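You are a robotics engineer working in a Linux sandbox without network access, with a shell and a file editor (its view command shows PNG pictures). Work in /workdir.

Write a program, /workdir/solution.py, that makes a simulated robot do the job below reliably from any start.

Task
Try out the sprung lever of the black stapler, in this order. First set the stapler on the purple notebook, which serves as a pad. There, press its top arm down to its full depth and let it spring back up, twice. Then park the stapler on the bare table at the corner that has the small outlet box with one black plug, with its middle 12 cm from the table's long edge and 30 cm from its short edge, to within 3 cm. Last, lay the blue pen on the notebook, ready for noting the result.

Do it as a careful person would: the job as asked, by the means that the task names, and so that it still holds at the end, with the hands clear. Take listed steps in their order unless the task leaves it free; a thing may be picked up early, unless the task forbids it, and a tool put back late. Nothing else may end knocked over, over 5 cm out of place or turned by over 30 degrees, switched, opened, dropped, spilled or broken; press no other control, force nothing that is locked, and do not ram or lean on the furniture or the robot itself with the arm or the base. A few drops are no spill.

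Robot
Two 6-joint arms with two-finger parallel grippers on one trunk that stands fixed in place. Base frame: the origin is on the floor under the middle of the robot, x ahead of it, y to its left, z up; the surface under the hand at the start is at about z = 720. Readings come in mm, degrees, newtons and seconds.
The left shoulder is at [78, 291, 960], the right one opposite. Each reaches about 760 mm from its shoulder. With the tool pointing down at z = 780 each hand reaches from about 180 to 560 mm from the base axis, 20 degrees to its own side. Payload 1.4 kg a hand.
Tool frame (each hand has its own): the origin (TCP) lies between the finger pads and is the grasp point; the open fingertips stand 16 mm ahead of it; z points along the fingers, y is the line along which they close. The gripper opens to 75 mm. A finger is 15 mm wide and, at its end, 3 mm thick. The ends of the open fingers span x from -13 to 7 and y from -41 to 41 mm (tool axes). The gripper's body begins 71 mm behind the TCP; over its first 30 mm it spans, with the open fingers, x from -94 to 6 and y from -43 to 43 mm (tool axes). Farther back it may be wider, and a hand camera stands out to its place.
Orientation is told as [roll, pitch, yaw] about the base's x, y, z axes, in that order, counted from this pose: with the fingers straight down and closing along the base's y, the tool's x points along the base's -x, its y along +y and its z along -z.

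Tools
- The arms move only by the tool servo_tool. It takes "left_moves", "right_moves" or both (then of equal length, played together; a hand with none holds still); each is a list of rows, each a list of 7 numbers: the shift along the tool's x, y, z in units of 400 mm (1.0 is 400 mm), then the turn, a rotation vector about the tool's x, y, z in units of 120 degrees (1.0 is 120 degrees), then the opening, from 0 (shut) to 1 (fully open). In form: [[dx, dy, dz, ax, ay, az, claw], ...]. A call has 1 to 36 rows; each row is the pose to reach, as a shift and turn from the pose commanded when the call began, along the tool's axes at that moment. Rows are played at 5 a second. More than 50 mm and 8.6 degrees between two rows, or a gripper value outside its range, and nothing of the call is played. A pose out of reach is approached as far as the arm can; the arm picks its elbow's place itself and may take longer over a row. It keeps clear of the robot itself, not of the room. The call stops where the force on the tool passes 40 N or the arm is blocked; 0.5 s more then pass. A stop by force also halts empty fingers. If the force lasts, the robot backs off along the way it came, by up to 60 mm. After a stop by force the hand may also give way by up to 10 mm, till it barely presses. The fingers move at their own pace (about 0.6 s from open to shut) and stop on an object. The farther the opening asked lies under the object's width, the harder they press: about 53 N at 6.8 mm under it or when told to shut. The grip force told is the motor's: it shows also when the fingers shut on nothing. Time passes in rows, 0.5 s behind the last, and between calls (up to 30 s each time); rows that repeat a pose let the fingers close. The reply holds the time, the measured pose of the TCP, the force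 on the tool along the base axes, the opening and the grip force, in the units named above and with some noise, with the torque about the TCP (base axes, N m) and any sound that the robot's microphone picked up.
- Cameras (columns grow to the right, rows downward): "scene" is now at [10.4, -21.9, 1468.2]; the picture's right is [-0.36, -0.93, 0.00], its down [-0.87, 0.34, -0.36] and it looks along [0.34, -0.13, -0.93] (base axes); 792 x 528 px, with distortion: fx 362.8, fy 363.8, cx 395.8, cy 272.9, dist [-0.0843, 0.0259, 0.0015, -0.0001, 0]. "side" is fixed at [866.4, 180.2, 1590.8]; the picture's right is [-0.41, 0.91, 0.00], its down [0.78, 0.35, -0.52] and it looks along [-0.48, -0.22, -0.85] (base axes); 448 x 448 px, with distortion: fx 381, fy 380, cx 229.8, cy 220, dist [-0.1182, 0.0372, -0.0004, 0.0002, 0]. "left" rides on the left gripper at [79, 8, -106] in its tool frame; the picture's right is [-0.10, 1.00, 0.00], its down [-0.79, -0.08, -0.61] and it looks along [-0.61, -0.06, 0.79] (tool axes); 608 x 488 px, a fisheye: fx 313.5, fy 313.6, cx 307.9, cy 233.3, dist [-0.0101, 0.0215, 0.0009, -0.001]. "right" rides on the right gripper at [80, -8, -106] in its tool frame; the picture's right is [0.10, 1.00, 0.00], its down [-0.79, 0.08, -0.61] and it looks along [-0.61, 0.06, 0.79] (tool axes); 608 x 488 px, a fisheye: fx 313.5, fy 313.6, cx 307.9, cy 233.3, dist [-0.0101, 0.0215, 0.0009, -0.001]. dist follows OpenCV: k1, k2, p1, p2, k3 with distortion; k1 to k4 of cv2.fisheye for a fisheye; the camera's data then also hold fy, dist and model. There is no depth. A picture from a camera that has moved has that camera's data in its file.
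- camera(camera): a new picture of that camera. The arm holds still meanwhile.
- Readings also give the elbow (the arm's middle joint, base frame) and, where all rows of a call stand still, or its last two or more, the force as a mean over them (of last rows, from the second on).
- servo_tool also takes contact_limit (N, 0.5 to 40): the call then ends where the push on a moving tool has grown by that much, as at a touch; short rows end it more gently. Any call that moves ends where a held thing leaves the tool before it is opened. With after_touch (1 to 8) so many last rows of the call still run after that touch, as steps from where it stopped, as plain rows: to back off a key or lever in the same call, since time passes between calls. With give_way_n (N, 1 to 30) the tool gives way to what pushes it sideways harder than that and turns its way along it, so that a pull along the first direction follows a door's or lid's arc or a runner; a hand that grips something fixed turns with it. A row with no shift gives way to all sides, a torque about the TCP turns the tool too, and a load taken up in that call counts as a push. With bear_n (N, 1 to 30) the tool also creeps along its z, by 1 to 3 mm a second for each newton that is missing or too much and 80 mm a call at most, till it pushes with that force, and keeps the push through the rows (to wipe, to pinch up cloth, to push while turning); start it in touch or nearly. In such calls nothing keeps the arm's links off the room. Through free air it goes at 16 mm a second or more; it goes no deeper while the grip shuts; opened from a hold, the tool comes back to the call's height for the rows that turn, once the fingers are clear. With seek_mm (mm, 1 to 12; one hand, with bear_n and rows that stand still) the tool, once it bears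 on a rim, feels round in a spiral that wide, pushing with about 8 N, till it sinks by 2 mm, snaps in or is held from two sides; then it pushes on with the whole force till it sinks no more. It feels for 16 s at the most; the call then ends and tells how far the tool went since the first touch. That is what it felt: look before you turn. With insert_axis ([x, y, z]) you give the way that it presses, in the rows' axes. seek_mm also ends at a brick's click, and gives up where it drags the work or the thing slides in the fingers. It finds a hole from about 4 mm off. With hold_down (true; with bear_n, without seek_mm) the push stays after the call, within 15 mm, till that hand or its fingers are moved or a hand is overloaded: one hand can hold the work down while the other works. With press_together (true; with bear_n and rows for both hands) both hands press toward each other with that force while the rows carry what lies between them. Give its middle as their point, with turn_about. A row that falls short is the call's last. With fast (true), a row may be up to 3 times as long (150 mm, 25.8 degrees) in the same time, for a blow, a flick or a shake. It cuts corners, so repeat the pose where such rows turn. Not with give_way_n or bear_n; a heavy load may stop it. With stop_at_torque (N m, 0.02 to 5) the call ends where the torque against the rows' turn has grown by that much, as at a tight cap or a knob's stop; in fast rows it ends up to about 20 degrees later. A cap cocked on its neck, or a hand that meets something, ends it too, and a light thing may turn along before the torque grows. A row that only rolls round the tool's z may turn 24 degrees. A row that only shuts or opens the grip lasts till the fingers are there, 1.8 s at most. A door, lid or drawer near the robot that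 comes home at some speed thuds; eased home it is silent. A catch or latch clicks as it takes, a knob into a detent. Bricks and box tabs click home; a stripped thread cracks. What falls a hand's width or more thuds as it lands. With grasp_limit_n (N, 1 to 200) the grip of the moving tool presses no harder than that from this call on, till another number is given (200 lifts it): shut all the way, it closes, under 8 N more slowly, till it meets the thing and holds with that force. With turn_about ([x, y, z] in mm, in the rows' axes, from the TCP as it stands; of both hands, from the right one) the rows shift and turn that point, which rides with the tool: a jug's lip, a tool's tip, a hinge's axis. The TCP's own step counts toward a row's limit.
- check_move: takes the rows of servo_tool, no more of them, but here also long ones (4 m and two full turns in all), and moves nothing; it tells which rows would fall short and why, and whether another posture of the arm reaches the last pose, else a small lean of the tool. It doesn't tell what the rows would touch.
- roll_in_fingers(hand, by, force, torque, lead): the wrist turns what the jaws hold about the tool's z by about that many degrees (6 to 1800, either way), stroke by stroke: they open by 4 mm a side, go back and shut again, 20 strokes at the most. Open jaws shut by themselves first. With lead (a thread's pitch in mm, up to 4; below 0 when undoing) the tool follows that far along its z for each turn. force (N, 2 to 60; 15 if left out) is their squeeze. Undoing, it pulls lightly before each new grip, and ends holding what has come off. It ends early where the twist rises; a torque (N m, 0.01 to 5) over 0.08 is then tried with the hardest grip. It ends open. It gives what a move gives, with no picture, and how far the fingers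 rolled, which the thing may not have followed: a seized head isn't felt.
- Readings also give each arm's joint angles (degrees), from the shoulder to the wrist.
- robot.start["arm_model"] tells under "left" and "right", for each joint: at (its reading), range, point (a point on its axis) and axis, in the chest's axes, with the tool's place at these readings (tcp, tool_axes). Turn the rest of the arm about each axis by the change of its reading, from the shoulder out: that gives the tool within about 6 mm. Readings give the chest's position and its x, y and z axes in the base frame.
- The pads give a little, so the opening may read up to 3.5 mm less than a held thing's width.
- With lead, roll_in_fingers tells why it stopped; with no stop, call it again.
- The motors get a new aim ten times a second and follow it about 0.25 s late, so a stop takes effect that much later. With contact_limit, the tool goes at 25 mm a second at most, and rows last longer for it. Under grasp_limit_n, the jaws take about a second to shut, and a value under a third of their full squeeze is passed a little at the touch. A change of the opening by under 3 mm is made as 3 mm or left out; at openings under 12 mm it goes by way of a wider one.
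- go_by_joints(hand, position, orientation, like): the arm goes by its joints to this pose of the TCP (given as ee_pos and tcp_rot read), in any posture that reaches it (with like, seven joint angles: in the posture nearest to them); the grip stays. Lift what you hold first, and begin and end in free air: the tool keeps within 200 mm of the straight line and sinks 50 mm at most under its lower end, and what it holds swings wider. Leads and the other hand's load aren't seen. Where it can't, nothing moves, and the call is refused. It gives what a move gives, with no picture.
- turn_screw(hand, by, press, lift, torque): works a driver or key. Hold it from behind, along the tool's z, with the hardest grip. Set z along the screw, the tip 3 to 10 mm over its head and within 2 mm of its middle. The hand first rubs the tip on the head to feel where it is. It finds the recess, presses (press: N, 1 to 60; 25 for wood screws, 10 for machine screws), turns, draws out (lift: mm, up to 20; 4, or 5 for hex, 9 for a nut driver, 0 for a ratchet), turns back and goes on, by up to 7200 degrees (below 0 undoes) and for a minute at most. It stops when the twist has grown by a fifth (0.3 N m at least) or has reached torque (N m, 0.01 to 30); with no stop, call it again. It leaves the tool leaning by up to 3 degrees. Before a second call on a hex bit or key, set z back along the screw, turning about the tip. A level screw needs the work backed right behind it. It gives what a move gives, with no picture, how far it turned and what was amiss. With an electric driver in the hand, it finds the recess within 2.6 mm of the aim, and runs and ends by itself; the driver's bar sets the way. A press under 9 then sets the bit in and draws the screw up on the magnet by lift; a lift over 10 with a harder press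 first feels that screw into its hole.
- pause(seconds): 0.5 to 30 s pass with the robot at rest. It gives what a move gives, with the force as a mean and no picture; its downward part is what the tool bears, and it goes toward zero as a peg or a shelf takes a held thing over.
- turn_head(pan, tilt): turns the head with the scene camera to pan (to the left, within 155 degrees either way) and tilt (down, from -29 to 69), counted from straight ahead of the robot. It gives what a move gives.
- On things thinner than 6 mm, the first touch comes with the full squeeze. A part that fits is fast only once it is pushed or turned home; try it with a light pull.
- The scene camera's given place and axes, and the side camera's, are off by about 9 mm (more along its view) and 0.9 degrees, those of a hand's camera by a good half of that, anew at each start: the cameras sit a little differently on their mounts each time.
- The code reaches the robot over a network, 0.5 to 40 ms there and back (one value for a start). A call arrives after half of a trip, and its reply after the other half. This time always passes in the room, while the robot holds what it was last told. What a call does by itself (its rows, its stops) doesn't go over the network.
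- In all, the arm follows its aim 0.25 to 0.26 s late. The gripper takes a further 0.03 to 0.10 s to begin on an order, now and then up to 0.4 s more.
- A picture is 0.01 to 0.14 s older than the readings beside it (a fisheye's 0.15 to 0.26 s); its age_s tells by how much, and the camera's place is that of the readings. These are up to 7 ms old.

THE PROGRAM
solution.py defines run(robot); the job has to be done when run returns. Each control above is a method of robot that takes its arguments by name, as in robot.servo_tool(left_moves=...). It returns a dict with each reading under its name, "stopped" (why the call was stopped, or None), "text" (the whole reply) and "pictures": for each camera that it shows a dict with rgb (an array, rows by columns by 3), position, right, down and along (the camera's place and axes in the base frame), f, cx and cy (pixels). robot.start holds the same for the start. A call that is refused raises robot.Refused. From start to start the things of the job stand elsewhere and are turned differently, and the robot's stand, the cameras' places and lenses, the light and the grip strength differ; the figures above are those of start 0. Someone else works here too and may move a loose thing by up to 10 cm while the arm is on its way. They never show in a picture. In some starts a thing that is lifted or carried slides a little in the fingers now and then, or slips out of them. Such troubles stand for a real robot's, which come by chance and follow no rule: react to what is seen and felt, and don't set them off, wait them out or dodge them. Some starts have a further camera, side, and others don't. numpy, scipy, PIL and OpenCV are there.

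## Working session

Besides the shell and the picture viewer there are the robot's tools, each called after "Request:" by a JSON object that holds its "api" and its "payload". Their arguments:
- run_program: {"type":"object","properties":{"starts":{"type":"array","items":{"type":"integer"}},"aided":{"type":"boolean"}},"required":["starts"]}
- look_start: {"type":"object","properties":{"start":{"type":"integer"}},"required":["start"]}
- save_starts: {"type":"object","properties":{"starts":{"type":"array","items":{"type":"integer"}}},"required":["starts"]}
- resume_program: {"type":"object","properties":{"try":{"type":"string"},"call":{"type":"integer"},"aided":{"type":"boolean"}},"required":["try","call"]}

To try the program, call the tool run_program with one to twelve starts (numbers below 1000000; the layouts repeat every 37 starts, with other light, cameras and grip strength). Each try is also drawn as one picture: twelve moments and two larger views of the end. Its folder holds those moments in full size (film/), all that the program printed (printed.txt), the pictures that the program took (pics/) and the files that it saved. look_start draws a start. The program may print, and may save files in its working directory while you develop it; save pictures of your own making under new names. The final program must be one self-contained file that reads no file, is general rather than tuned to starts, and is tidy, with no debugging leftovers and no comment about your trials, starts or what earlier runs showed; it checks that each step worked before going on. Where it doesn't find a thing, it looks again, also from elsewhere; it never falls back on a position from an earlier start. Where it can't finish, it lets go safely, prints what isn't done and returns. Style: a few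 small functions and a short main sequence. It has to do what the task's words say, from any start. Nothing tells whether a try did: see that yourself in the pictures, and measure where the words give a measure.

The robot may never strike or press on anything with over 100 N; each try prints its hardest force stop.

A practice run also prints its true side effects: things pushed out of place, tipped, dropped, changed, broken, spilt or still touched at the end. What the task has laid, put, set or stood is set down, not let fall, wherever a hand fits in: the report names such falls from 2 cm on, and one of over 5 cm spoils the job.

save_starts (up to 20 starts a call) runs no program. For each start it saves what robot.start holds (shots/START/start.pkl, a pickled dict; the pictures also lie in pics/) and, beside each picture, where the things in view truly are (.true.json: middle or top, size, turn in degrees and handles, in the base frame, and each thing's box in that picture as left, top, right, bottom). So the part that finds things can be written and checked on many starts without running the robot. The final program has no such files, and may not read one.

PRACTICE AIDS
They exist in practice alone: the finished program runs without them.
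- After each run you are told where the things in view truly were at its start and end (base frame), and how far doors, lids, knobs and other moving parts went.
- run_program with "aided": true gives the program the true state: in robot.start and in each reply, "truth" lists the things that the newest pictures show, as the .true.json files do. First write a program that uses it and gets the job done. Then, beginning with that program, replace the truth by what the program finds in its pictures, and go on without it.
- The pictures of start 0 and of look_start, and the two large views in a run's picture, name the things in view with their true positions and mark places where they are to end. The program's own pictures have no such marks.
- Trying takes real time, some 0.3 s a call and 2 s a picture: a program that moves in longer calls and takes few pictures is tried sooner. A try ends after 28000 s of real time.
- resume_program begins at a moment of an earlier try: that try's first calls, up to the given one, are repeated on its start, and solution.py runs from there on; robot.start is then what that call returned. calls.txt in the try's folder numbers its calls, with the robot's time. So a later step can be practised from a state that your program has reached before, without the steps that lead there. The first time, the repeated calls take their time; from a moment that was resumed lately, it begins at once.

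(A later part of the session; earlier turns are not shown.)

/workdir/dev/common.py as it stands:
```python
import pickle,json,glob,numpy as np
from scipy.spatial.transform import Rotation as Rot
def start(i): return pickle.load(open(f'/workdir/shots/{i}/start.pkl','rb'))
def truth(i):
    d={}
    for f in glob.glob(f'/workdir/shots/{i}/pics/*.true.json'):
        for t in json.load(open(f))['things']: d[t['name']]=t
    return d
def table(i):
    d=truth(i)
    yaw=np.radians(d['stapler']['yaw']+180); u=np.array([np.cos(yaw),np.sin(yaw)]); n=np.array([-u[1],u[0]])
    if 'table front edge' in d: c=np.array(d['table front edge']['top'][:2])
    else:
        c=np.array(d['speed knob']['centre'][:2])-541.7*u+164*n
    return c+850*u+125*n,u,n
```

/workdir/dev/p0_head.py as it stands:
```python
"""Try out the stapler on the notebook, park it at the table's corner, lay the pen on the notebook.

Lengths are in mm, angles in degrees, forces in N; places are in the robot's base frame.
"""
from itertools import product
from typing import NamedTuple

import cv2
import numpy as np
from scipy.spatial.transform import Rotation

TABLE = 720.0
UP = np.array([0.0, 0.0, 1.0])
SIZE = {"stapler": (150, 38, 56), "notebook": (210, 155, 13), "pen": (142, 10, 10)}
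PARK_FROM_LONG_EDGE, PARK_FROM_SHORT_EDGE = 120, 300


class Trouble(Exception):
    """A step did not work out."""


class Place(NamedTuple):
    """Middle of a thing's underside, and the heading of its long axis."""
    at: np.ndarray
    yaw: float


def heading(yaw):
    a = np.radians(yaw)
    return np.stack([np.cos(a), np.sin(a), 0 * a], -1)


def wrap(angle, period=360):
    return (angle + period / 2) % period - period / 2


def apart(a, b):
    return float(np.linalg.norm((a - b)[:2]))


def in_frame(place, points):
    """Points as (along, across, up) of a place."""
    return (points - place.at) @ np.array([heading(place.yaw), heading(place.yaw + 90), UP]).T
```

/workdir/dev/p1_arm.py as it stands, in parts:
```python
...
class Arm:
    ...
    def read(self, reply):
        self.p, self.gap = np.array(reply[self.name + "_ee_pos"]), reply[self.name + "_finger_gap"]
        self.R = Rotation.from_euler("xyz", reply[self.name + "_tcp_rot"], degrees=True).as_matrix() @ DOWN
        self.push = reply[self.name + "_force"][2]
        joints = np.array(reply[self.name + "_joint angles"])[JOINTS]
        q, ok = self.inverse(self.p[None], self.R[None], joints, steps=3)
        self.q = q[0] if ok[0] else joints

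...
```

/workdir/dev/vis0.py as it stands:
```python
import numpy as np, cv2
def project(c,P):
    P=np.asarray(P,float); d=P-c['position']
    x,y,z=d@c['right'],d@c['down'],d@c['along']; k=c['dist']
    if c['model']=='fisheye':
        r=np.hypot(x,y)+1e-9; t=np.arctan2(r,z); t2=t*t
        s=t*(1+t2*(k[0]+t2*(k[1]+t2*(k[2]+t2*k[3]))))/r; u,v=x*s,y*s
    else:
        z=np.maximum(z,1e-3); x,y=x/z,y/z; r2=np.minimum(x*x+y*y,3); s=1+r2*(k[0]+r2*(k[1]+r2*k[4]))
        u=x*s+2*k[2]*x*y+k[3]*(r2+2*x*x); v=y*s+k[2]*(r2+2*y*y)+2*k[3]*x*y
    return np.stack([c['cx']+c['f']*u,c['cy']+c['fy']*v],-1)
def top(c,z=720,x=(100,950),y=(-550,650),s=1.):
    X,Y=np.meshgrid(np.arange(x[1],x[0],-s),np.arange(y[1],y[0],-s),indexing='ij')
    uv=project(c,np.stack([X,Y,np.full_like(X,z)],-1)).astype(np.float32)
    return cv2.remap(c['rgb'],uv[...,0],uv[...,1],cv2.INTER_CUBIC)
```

View /workdir/tmp/a.png

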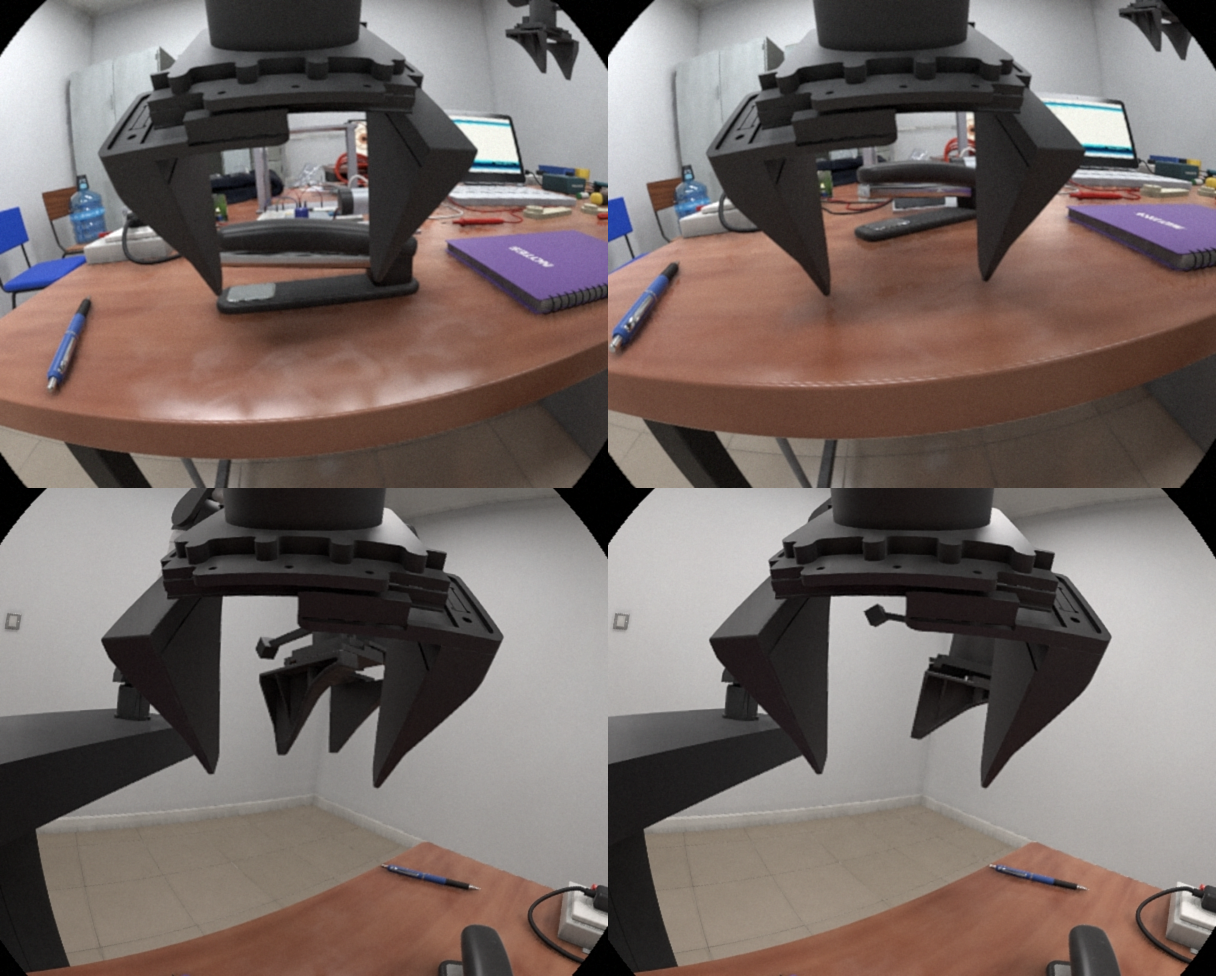

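```bash
cd /workdir/dev; cat > ds.py <<'E'
import pickle,glob,numpy as np
def load(pattern='/workdir/runs/*/pic[0-9]*.pkl',kind=None):
    out=[]
    for f in sorted(glob.glob(pattern)):
        d=pickle.load(open(f,'rb')); d['file']=f.replace('/workdir/runs/','')
        if kind is None or d['kind'] in kind: out.append(d)
    return out
def true_place(known,n):
    x=known[n]; return np.array([*x['centre'][:2],x['centre'][2]-{'stapler':16,'notebook':6,'pen':5}[n]],float),x['yaw']+{'stapler':180,'notebook':90,'pen':0}[n]
def sheet(ims,cols,path,w=None):
    import cv2
    if w: ims=[cv2.resize(i,w,interpolation=cv2.INTER_AREA) for i in ims]
    ims=list(ims)+[np.zeros_like(ims[0])]*(-len(ims)%cols)
    cv2.imwrite(path,np.vstack([np.hstack(ims[i:i+cols]) for i in range(0,len(ims),cols)])[...,::-1])
E
python3 - <<'E'
from ds import *
from common import *
from vis0 import *
np.set_printoptions(precision=2,suppress=True,linewidth=170)
# colour statistics of wood / purple / floor over all start pictures by clustering in log-chroma
import cv2
rows=[]
for i in range(27):
    s=start(i)
    for cam in ('scene','left','right'):
        c=s['pictures'][cam]; a=cv2.blur(c['rgb'],(5,5)).astype(float)+8
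        rg=np.log(a[...,0]/a[...,1]); bg=np.log(a[...,2]/a[...,1])
        wood=(rg>.2)&(rg<.65)&(bg<-.03)&(bg>-.45)&(a[...,0]>60); pur=(rg>.1)&(bg>.3)&(a[...,2]>50)
        neu=(abs(rg)<.13)&(abs(bg)<.12)&(a.max(-1)<90)&(a.max(-1)>25)
        f=lambda m:np.r_[np.median(rg[m]),np.median(bg[m]),np.median(a.max(-1)[m])] if m.sum()>300 else np.full(3,np.nan)
        rows.append(np.r_[f(wood),f(pur),f(neu),np.median(a.max(-1))])
rows=np.array(rows)
for k,cam in enumerate(('scene','left','right')):
    print(cam); print(np.nanmin(rows[k::3],0)); print(np.nanmedian(rows[k::3],0)); print(np.nanmax(rows[k::3],0))
E
```

```text
scene
[  0.31  -0.31 122.     0.18   0.34 121.    -0.07  -0.09  63.   114.  ]
[  0.38  -0.21 153.     0.24   0.45 139.     0.     0.    72.   130.  ]
[  0.42  -0.13 184.     0.3    0.52 178.     0.06   0.1   84.   157.  ]
left
[  0.27  -0.26 113.     0.13   0.32 102.    -0.07  -0.08  48.   103.  ]
[  0.35  -0.18 153.     0.2    0.41 143.     0.01  -0.04  63.   137.  ]
[  0.48  -0.09 180.     0.41   0.55 201.     0.12   0.07  77.   168.  ]
right
[  0.32  -0.26 110.     0.18   0.4  120.    -0.05  -0.09  51.   110.  ]
[  0.37  -0.19 142.     0.25   0.47 139.     0.02   0.    62.   137.  ]
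[  0.41  -0.15 178.     0.29   0.53 183.     0.06   0.04  76.   179.  ]
```

```bash
cd /workdir/dev; cat > p3_vision.py <<'E'
# ---------------------------------------------------------------- seeing

def loft(*stations):
    """Points of a convex part with rounded upper edges, from (x, half width, bottom, top, radius)."""
    return np.array([(x, side * (w - inset * r), z) for x, w, low, high, r in stations for side in (-1, 1)
                     for inset, z in ((0, low), (0, high - r), (0.3, high - 0.3 * r), (1, high))], float)


def rod(start, end, radius):
    return np.array([(x, *(radius * heading(a)[:2] + [0, 5])) for x in (start, end) for a in range(0, 360, 30)])


SHAPES = {
    "stapler": {"black": [loft((-75, 11, 0, 8, 2), (-68, 19, 0, 8, 2), (68, 19, 0, 8, 2), (75, 11, 0, 8, 2)),
                          loft((-70, 16, 0, 34, 2), (-42, 16, 0, 34, 2)),
                          loft((-71, 14, 28, 42, 6), (-62, 18, 28, 46, 7), (-20, 18, 30, 54, 8),
                               (25, 17, 33, 56, 8), (62, 15, 36, 53, 8), (73, 10, 38, 48, 5))]},
    "notebook": {"purple": [loft((-105, 77, 10, 13, 0), (105, 77, 10, 13, 0))]},
    "pen": {"blue": [rod(-62, 25, 5.2)], "black": [rod(25, 56, 5.2)]},
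}


class View:
    """A picture: where points fall in it, and how well its pixels match the colours of the job."""

    def __init__(self, picture):
        self.picture = picture
        rgb = cv2.GaussianBlur(picture["rgb"].astype(np.float32), (0, 0), 0.7) + 8
        red, blue = np.log(rgb[..., 0] / rgb[..., 1]), np.log(rgb[..., 2] / rgb[..., 1])
        wood = np.minimum(red - 0.2, 0.05 - blue) / 0.06
        light = rgb.max(-1) / np.median(rgb[..., 0][wood > 1] if (wood > 1).any() else 150)
        black = (0.7 - light - np.hypot(red, blue)) / 0.15
        maps = dict(wood=wood, black=black, blue=(blue - 1.5 * red - 0.3) / 0.3,
                    purple=np.minimum((blue - 0.17) / 0.12, (red + 0.05) / 0.1))
        self.match = {colour: np.clip(m, -1, 1) for colour, m in maps.items()}

    def pixels(self, points):
        c = self.picture
        x, y, z = np.moveaxis((points - c["position"]) @ np.array([c["right"], c["down"], c["along"]]).T, -1, 0)
        k = c["dist"]
        if c["model"] == "fisheye":
            r = np.hypot(x, y) + 1e-9
            angle = np.arctan2(r, z)
            scale = angle * np.polyval([*k[::-1], 1], angle ** 2) / r
            u, v = x * scale, y * scale
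        else:
            x, y = x / np.maximum(z, 1), y / np.maximum(z, 1)
            r2 = np.minimum(x * x + y * y, 3)
            scale = np.polyval([k[4], k[1], k[0], 1], r2)
            u = x * scale + 2 * k[2] * x * y + k[3] * (r2 + 2 * x * x)
            v = y * scale + 2 * k[3] * x * y + k[2] * (r2 + 2 * y * y)
        return np.stack([c["cx"] + c["f"] * u, c["cy"] + c["fy"] * v], -1)
E
cat > t_maps.py <<'E'
import sys
from ds import *
exec(open('p0_head.py').read()+open('p3_vision.py').read())
def paint(v):
    m=v.match; g=lambda a:np.clip(a*.5+.5,0,1)
    im=np.zeros(m['wood'].shape+(3,))
    im+=g(m['black'])[...,None]*[255,255,255]; im+=g(m['wood'])[...,None]*[110,40,0]; im+=g(m['purple'])[...,None]*[120,0,120]; im+=g(m['blue'])[...,None]*[0,160,255]
    return np.clip(im,0,255).astype(np.uint8)
if __name__=='__main__':
    D=[d for d in load(kind=['hand stapler']) if not d['holding'] and d['gap']>70]; sel=D[::4][:9]
    D=[d for d in load(kind=['hand pen']) if not d['holding'] and d['gap']>70]; sel+=D[::4][:6]
    sheet([paint(View(d['cam']))[:330,50:560] for d in sel],3,'/workdir/tmp/a.png',(400,258))
    D=[d for d in load(kind=['survey'])]
    sheet([paint(View(d['cam']))[100:450,150:650] for d in D[::9][:6]],2,'/workdir/tmp/b.png',(600,420))
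E
python3 t_maps.py
```

```text
(no output)
```

View /workdir/tmp/a.png

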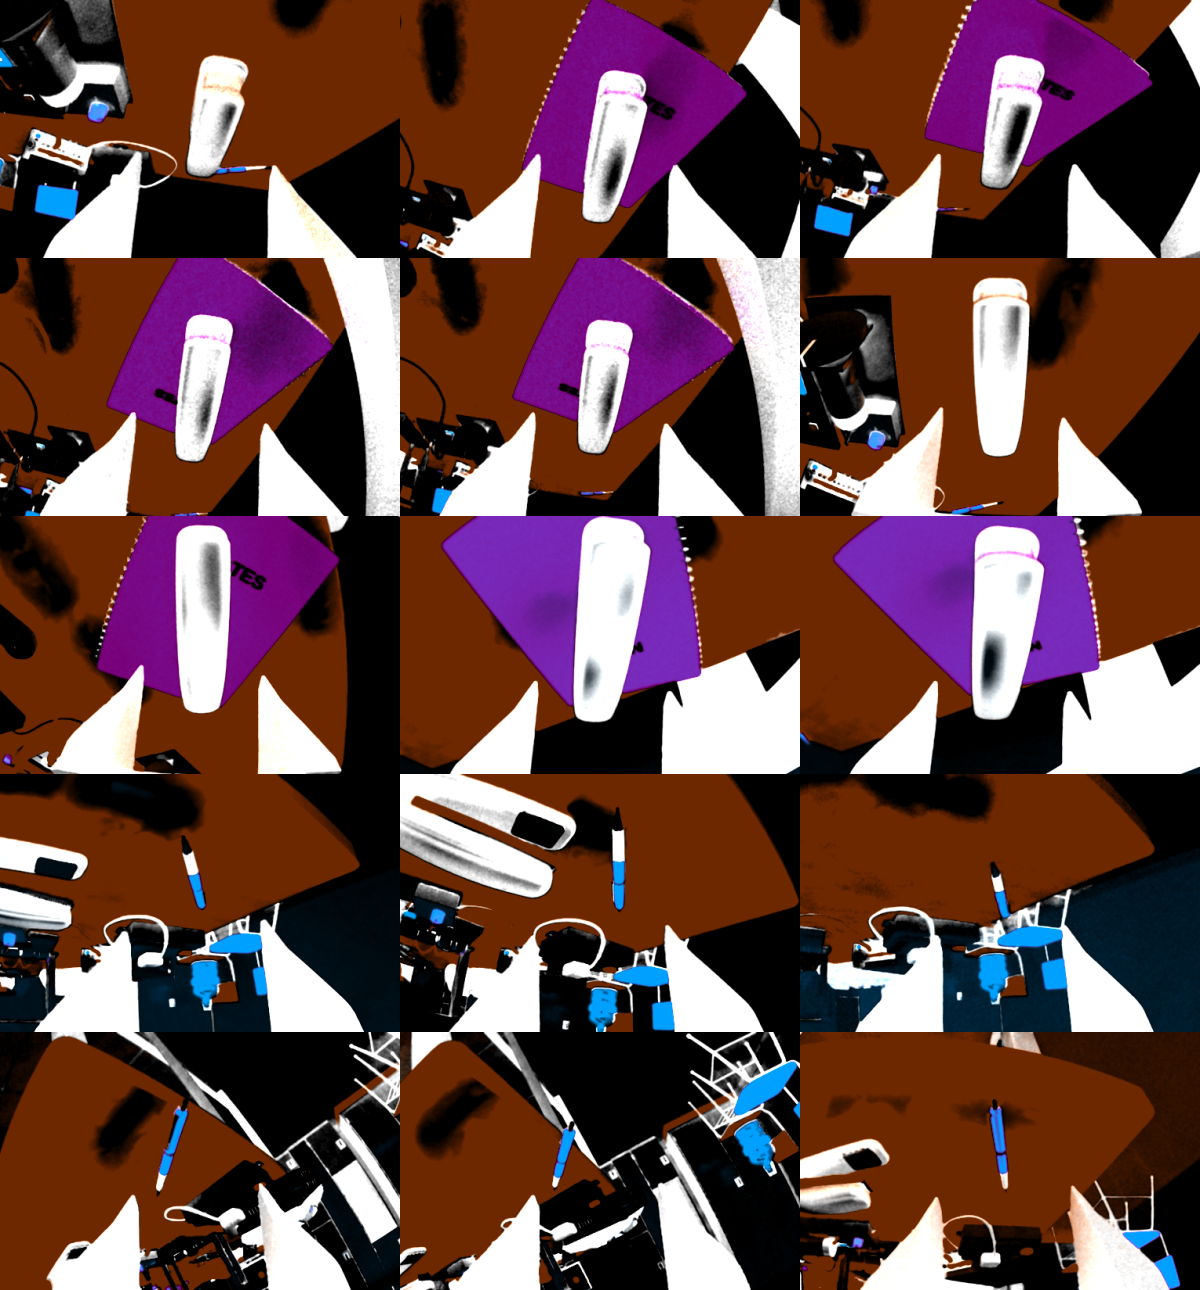

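View /workdir/tmp/b.png

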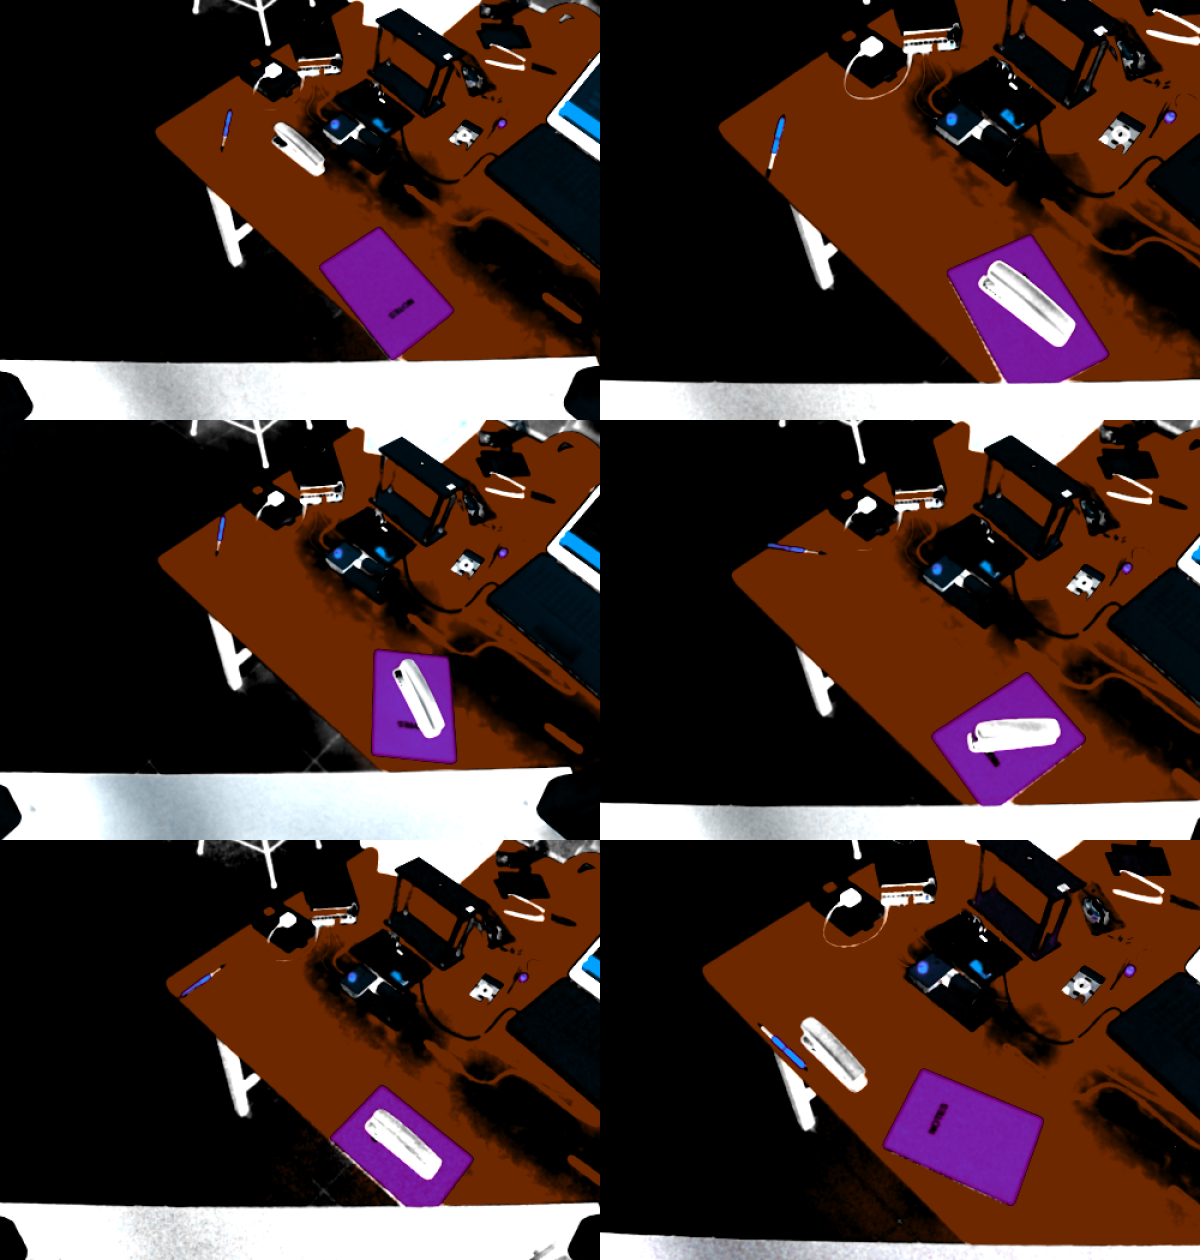

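```bash
cd /workdir/dev; python3 - <<'E'
s=open('p3_vision.py').read()
old=s[s.index('        rgb = cv2.GaussianBlur'):s.index('    def pixels')]
new='''        rgb = cv2.GaussianBlur(picture["rgb"].astype(np.float32), (0, 0), 0.7) + 8
        tint, light = np.log(rgb[..., ::2] / rgb[..., 1:2]), rgb.max(-1)
        grey = (np.abs(tint).max(-1) < 0.2) & (light > 25) & (light < 0.7 * np.median(light))
        red, blue = np.moveaxis(tint - (np.median(tint[grey], 0) if grey.any() else 0), -1, 0)
        wood = np.minimum(red - 0.22, 0.05 - blue) / 0.06
        light /= np.median(light[wood > 1] if (wood > 1).any() else light)
        match = dict(wood=wood, black=(0.7 - light - np.hypot(red, blue)) / 0.15,
                     blue=(blue - 1.5 * red - 0.3) / 0.3, purple=np.minimum(blue - 0.17, red + 0.05) / 0.12)
        self.match = {colour: np.clip(m, -1, 1).astype(np.float32) for colour, m in match.items()}

'''
s=s.replace(old,new)
s+='''
    def ignore(self, parts, margin):
        """Take no evidence from where these convex parts are."""
        hidden = silhouette([self.pixels(part) for part in parts], self.match["wood"].shape)
        for match in self.match.values():
            match[cv2.dilate(hidden, np.ones((2 * margin + 1,) * 2, np.uint8)) > 0] = 0

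    def sample(self, colour, pixels):
        return cv2.remap(self.match[colour], pixels.astype(np.float32), None, cv2.INTER_LINEAR)

    def from_above(self, colour, height):
        """A colour's match over the cells of GRID, as if all stood this high over the table."""
        return self.sample(colour, self.pixels(GRID + height * UP))


CELL = 3.0
GRID = np.stack(np.meshgrid(np.arange(0, 1100, CELL), np.arange(-900, 900, CELL), TABLE, indexing="ij"), -1)[:, :, 0]


def silhouette(parts, shape):
    mask = np.zeros(shape, np.uint8)
    for pixels in parts:
        cv2.fillConvexPoly(mask, cv2.convexHull((16 * pixels).astype(np.int32)), 1, shift=4)
    return mask


def placed(place, points):
    """Points given as (along, across, up) of a place, or of each of many."""
    axes = Rotation.from_euler("z", place.yaw, degrees=True).as_matrix()
    return place.at[..., None, :] + points @ np.swapaxes(axes, -1, -2)


def maximise(score, spread, rounds=16, count=100):
    """Search round zero for the arguments with the best score, by drawing ever closer samples."""
    random = np.random.default_rng(0)
    mean, cov = np.zeros(len(spread)), np.diag(np.square(spread))
    for _ in range(rounds):
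        trials = random.multivariate_normal(mean, cov, count)
        steps = trials[np.argsort(-score(trials))[:count // 8]] - mean
        mean, cov = mean + steps.mean(0), 0.35 * cov + 0.65 * steps.T @ steps / len(steps)
    return mean


def fit(view, name, guess, spread, wrist=None):
    """The place near `guess` at which the thing's shape covers its colours best, and how well (up to 1).

    A hand's camera may be tipped about `wrist`, and a little higher or lower, than it is read.
    """
    corners = view.pixels(placed(guess, np.concatenate(sum(SHAPES[name].values(), []))))
    size = np.ptp(corners, axis=0).max()
    step, origin = size / 130, corners.min(0) - size / 2
    columns, rows = np.ptp(corners, axis=0) / step + 130
    window = origin + step * np.stack(np.meshgrid(np.arange(columns), np.arange(rows)), -1)
    maps = {colour: view.sample(colour, window) for colour in SHAPES[name]}

    def covered(trials):
        places = Place(guess.at + np.c_[trials[:, :2], 0 * trials[:, 0]], guess.yaw + trials[:, 2])
        total = np.zeros((len(trials), 2))
        for colour, parts in SHAPES[name].items():
            points = [placed(places, part) for part in parts]
            if wrist is not None:
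                tip = Rotation.from_euler("xy", trials[:, 3:5], degrees=True).as_matrix()
                points = [wrist + (p - wrist + trials[:, 5, None, None] * UP) @ tip for p in points]
            for k, pixels in enumerate(zip(*((view.pixels(p) - origin) / step for p in points))):
                mask = silhouette(pixels, window.shape[:2])
                total[k] += cv2.countNonZero(mask) * np.array([cv2.mean(maps[colour], mask)[0], 1])
        return total.T

    spread = np.array([spread, spread, spread / 3, *([] if wrist is None else [3, 3, 5])])
    area = covered(0 * spread[None])[1, 0]
    best = maximise(lambda trials: covered(trials)[0] / area - 0.004 * np.square(trials / spread).sum(1), spread)
    fit.last = best
    return Place(guess.at + [*best[:2], 0], guess.yaw + best[2]), float(np.divide(*covered(best[None])[:, 0]))


def hand_parts(p, R, gap):
    finger = np.array([(7, 0, 16), (-8, 0, 16), (7, 4, 16), (-8, 4, 16),
                       (7, 0, -60), (-70, 0, -60), (7, 28, -50), (-70, 28, -50)], float) + [0, gap / 2, 0]
    body = np.array(list(product((-94, 6), (-45, 45), (-65, -101))), float)
    return [p + part @ R.T for part in (finger, finger * [1, -1, 1], body)]
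'''
open('p3_vision.py','w').write(s)
E
cat > t_hand.py <<'E'
import sys,time
from ds import *
exec(open('p0_head.py').read()+open('p3_vision.py').read())
np.set_printoptions(precision=1,suppress=True,linewidth=170)
def draw(v,name,place,best,wrist,im):
    for colour,parts in SHAPES[name].items():
        pts=[placed(place,p) for p in parts]
        if wrist is not None:
            tip=Rotation.from_euler('xy',best[3:5],degrees=True).as_matrix(); pts=[wrist+(p-wrist+best[5]*UP)@tip for p in pts]
        m=silhouette([v.pixels(p) for p in pts],im.shape[:2])
        cv2.drawContours(im,cv2.findContours(m,cv2.RETR_LIST,cv2.CHAIN_APPROX_NONE)[0],-1,(0,255,0),1)
if __name__=='__main__':
    name=sys.argv[1]; lo,hi=float(sys.argv[2]),float(sys.argv[3]); ims=[]
    rng=np.random.default_rng(1)
    for d in load(kind=['hand '+name]):
        if d['holding'] or not lo<d['gap']<hi: continue
        T=Place(*true_place(d['known'],name)); g=Place(T.at+[*rng.normal(0,12,2),0],T.yaw+rng.normal(0,3))
        t=time.time(); v=View(d['cam']); v.ignore(hand_parts(d['p'],d['R'],d['gap']),10)
        P,q=fit(v,name,g,15,d['p']); im=d['cam']['rgb'].copy(); im[v.match['black']==0]//=2; draw(v,name,P,fit.last,d['p'],im); ims.append(im[:330,50:560])
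        print(d['file'][4:-4],d['arm'][0],f"h{d['p'][2]-T.at[2]:.0f}",in_frame(T,P.at)[:2],f'{wrap(P.yaw-T.yaw):.1f} q{q:.2f}',fit.last[3:],f'{time.time()-t:.1f}s')
    sheet(ims[::max(1,len(ims)//12)][:12],3,'/workdir/tmp/a.png',(400,258))
E
python3 t_hand.py stapler 70 80
```

```text
start0/pic01 r h107 [2.1 3.6] -1.8 q0.84 [-4.9  1.2  2.7] 0.2s
start0/pic02 r h90 [ 1.4 22.5] 0.1 q0.48 [ 0.1 -0.8  4.8] 0.2s
start0/pic04 r h106 [0.2 5.9] -2.6 q0.84 [-5.5  2.6  1.8] 0.1s
start0/pic05 r h89 [1.9 9.7] -2.4 q0.76 [-4.6  2.   6.4] 0.1s
start0/pic10 r h101 [-0.3  2.4] -2.9 q0.65 [-5.7  0.3  1.9] 0.1s
start0/pic11 r h86 [-0.3  9. ] -3.0 q0.79 [-4.9  0.   5.5] 0.1s
start0/pic14 r h103 [-0.3  1.7] -3.0 q0.63 [-5.7  0.4  1.8] 0.1s
start0/pic15 r h88 [-0.4  9.7] -2.9 q0.79 [-5.   0.2  5.5] 0.1s
start0/pic18 r h103 [1.4 2.3] -2.6 q0.57 [-4.8  0.5  2.1] 0.1s
start0/pic19 r h87 [-0.2  9.4] -2.4 q0.77 [-5.1  0.6  5.9] 0.1s
start10/pic01 r h108 [ -2.3 -10.5] -1.6 q0.80 [-1.9 -0.7 -8.3] 0.1s
start10/pic02 r h89 [ 3.1 -5.2] -1.4 q0.71 [-1.1  0.1 -2.4] 0.1s
start10/pic07 r h103 [-1.7 -3.4] -2.6 q0.79 [-1.6 -1.2 -7.1] 0.1s
start10/pic08 r h87 [-7.3 -0.1] -2.1 q0.73 [-1.9  1.6 -3.4] 0.1s
start10/pic11 r h109 [-2.3 -2.3] -1.6 q0.81 [-2.  -1.2 -7.5] 0.1s
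start10/pic12 r h87 [-5.5 -0.7] -1.9 q0.75 [-1.7  1.4 -3.8] 0.1s
start10/pic15 r h102 [ 2.3 -2.1] -1.5 q0.77 [-1.8 -2.  -7.7] 0.1s
start10/pic16 r h88 [-3.2 -0.7] -1.8 q0.81 [-2.5  0.5 -6.1] 0.1s
start11/pic01 r h110 [36.7 18.3] -1.1 q0.74 [ 1.4  2.3 -5.7] 0.1s
start11/pic03 r h108 [15.   1.5] 4.7 q0.65 [ 0.2  1.1 -6.9] 0.1s
start11/pic04 r h88 [12.9 -1.1] 4.4 q0.83 [-0.9  2.9 -8.2] 0.1s
start11/pic09 r h102 [11.5  3.3] 4.6 q0.81 [ 1.4  0.5 -8. ] 0.1s
start11/pic10 r h86 [ 9.5 -0.2] 4.8 q0.81 [ 0.6  1.8 -9.9] 0.1s
start11/pic13 r h104 [12.   3.4] 4.7 q0.81 [ 1.4  0.7 -8.9] 0.1s
start11/pic14 r h88 [ 8.2 -0.7] 5.1 q0.80 [  0.4   2.5 -10.3] 0.1s
start23/pic01 r h107 [11.7  5.5] 0.2 q0.72 [-5.4  4.4  7. ] 0.2s
start23/pic02 r h86 [11.1  7.3] 0.9 q0.89 [-5.2  3.6 12.3] 0.1s
start23/pic07 r h105 [10.2 -1.7] -0.8 q0.20 [-3.1  1.4 -2.1] 0.1s
start23/pic08 r h90 [8.5 0.6] -0.5 q0.87 [-5.2  1.1  7. ] 0.1s
start23/pic11 r h102 [13.4 -1.2] -0.5 q0.21 [-1.9  2.  -2.4] 0.1s
start23/pic12 r h88 [9.6 1.9] 0.5 q0.84 [-5.2  1.5  5.5] 0.1s
start23/pic15 r h103 [13.9 -1.4] -1.2 q0.13 [-1.1  2.4 -3.3] 0.1s
start23/pic16 r h88 [8.7 1. ] -0.3 q0.64 [-4.9  1.8  4. ] 0.1s
start4/pic01 r h106 [-0.2  1.5] 2.8 q0.81 [ 0.6 -0.8  4.9] 0.1s
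start4/pic02 r h87 [-9.7 -0.3] 4.8 q0.66 [ 4.5 -2.8 14.1] 0.1s
start4/pic07 r h103 [-3.4  1.1] 2.1 q0.85 [-1.5  1.4 -4.1] 0.1s
start4/pic08 r h87 [-2.8  1.2] 1.8 q0.89 [-1.5  1.8 -0.7] 0.1s
start4/pic11 r h104 [-2.9  0.4] 2.2 q0.85 [-1.4  1.4 -3.8] 0.1s
start4/pic12 r h87 [-3.9  1.5] 1.8 q0.88 [-1.7  2.7 -0.7] 0.1s
start4/pic15 r h103 [-1.6  1.3] 1.4 q0.84 [-0.9  1.5 -5.3] 0.1s
start4/pic16 r h88 [-2.5  2. ] 1.1 q0.90 [-1.8  2.8 -2.8] 0.1s
start6/pic01 l h108 [-5.6  1.4] -1.0 q0.71 [-1.3 -1.2 -1.7] 0.1s
start6/pic02 l h88 [5.6 0.1] -1.7 q0.64 [-0.7 -0.6  1. ] 0.1s
start6/pic07 r h103 [4.2 0.7] -1.1 q0.89 [-3.2  0.8 -1.3] 0.2s
start6/pic08 r h87 [5.1 4.4] -1.0 q0.87 [-2.8 -0.3  3.3] 0.1s
start6/pic11 r h103 [ 3.4 -1. ] -1.4 q0.89 [-3.2  1.  -1.4] 0.1s
start6/pic12 r h88 [3.7 4.5] -1.4 q0.85 [-3.3  1.   3. ] 0.2s
start6/pic15 l h107 [-0.5  3.7] 0.5 q0.46 [-0.6  1.5 -1.5] 0.1s
start6/pic16 l h87 [ 4.2 -0.5] -1.4 q0.71 [-2.4  0.3  2.7] 0.1s
start9/pic01 r h106 [9.3 7.8] 1.3 q0.72 [-3.9  2.7  0.1] 0.1s
start9/pic02 r h89 [7.  9.5] 1.4 q0.69 [-3.8  2.8  2.9] 0.1s
start9/pic07 r h103 [5.8 3.6] 1.3 q0.72 [-4.1  2.6 -2.9] 0.1s
start9/pic08 r h89 [8.3 5.6] 1.3 q0.72 [-3.1  2.4 -0.9] 0.1s
start9/pic11 r h103 [5.5 4.1] 1.0 q0.73 [-3.8  3.  -3.8] 0.2s
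start9/pic12 r h88 [8.7 6.3] 0.7 q0.69 [-2.6  2.1 -1. ] 0.2s
start9/pic15 r h103 [12.1  3.6] 1.8 q0.62 [-2.6  2.8 -2.3] 0.1s
start9/pic16 r h88 [9.9 4.2] 0.8 q0.78 [-2.5  3.5  1.6] 0.1s
```

View /workdir/tmp/a.png

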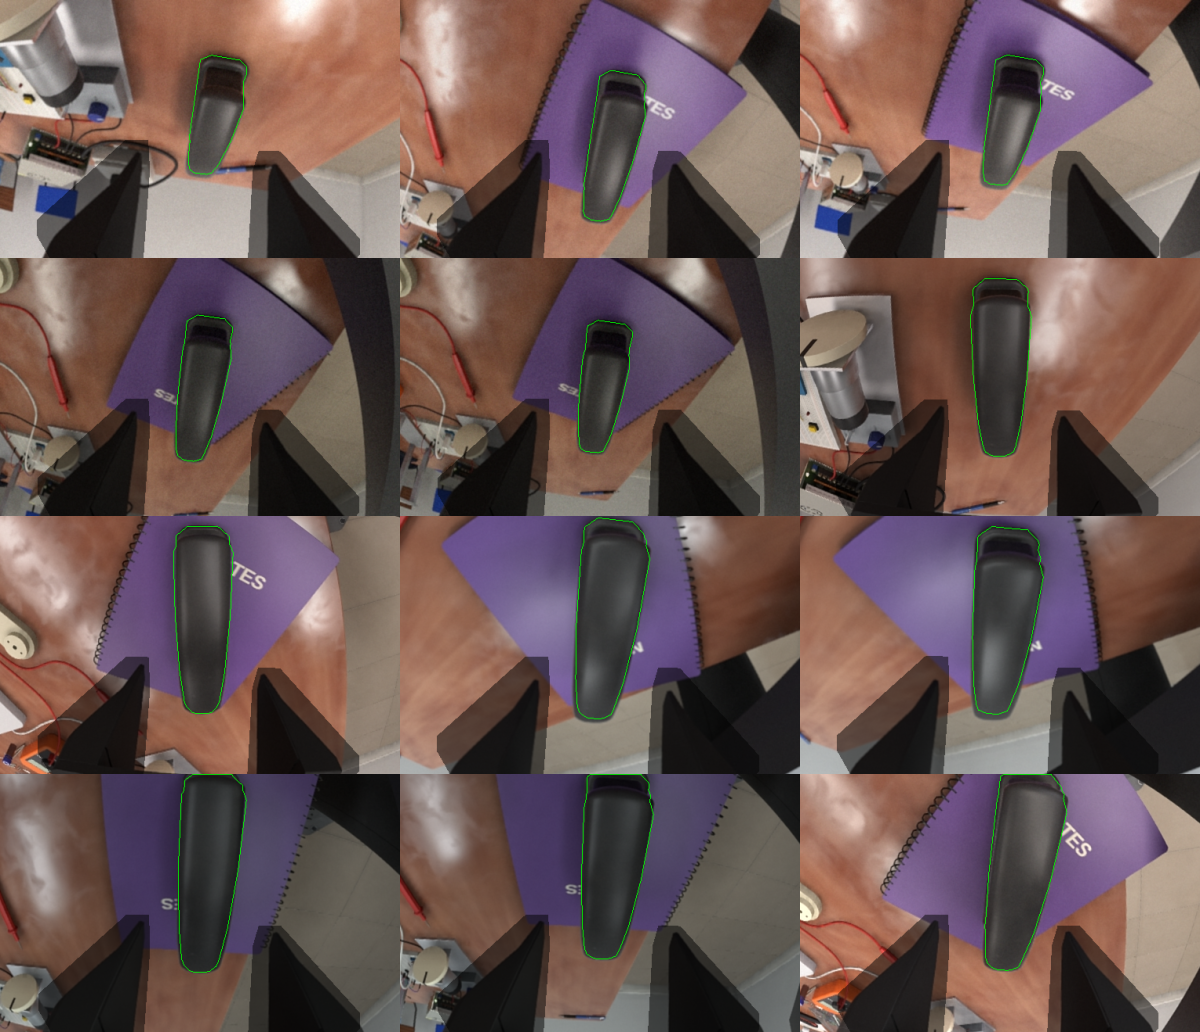

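```bash
cd /workdir/dev; python3 t_hand.py pen 70 80; cp ../tmp/a.png ../tmp/b.png; python3 - <<'E'
from t_hand import *
from t_maps import paint
ims=[]
for f in ('010_start23/pic07','010_start23/pic15','010_start6/pic15'):
    d=load(f'/workdir/runs/{f}.pkl')[0]; v=View(d['cam']); ims.append(d['cam']['rgb'][:330,50:560])
for f in ('010_start23/pic07','010_start23/pic15','010_start6/pic15'):
    d=load(f'/workdir/runs/{f}.pkl')[0]; v=View(d['cam']); ims.append(paint(v)[:330,50:560])
sheet(ims,3,'/workdir/tmp/a.png',(400,258))
E
```

```text
start0/pic24 l h87 [-22.5   1.8] 1.2 q0.49 [ 2.6 -3.6 -7.7] 0.2s
start0/pic25 l h42 [22.9 46.3] -3.6 q-0.02 [ 3.  -0.8  3.3] 0.2s
start10/pic21 l h83 [-19.1  -0.7] -1.5 q0.56 [  0.7  -6.  -14. ] 0.2s
start10/pic22 l h42 [-8.2  3.9] 1.9 q0.64 [-2.9  0.7 -8.1] 0.2s
start10/pic24 l h87 [-18.7   1. ] -2.1 q0.61 [ -1.5  -6.1 -12.3] 0.2s
start10/pic25 l h43 [-14.2  -2.2] -1.7 q0.70 [ -0.1  -1.8 -15.9] 0.2s
start10/pic30 r h88 [-22.7   3.9] -1.5 q0.33 [1.4 0.7 7.5] 0.2s
start10/pic31 r h42 [-4.9  3.5] -0.4 q0.72 [ 0.5 -0.  -1.2] 0.2s
start11/pic20 l h86 [ 32.5 -19.4] 0.1 qnan [-2.5  0.2  0.3] 0.2s
start11/pic21 l h41 [ 11.1 -19.6] -25.6 q0.89 [-10.2  -1.4  21.4] 0.2s
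start11/pic26 r h87 [-19.4   6.9] 2.5 q0.56 [ 1.   4.  -6.5] 0.2s
start11/pic27 r h45 [-17.2  13. ] 4.0 q0.66 [ -0.5   2.  -11.8] 0.2s
start23/pic21 l h89 [22.3 16.6] -0.1 q0.37 [-1.2 -3.2 -9.6] 0.2s
start23/pic22 l h47 [18.8 10.7] -2.5 q0.51 [  2.1  -2.  -11.6] 0.2s
start23/pic25 l h92 [18.1 10.1] 0.7 q0.65 [-0.5 -0.3 -6.5] 0.2s
start23/pic26 l h44 [17.3  4.1] -3.3 q0.61 [ 2.1  0.2 -2.4] 0.2s
start23/pic29 l h85 [24.1  9.7] 1.1 q0.53 [-0.1 -2.5 -3.6] 0.2s
start23/pic30 l h44 [18.  -3.2] -3.2 q0.48 [ 2.2  0.7 -1.1] 0.2s
start4/pic21 l h87 [25.2 -3.1] -2.0 q0.53 [-1.3 -0.9 -7.3] 0.2s
start4/pic22 l h42 [18.9 -4.8] -2.2 q0.61 [-0.4  0.2 -5.2] 0.2s
start6/pic21 l h90 [13.9 -2.8] -1.1 q0.56 [  0.7  -2.8 -10.9] 0.2s
start6/pic22 l h40 [6.4 0.4] -1.1 q0.70 [ 1.4 -0.4 -9.9] 0.2s
start9/pic21 l h87 [ 9.5 -5.9] -2.5 q0.62 [  2.6  -0.9 -10.2] 0.2s
start9/pic22 l h43 [ 4.6 -4.2] -2.3 q0.71 [  0.6  -0.1 -11.3] 0.2s
start9/pic25 l h87 [ 7.9 -6.2] -2.6 q0.62 [ 2.5 -1.1 -9.9] 0.2s
start9/pic26 l h42 [ 2. -6.] -2.5 q0.71 [  0.2  -0.4 -11.3] 0.2s<string>:171: RuntimeWarning: invalid value encountered in divide
```

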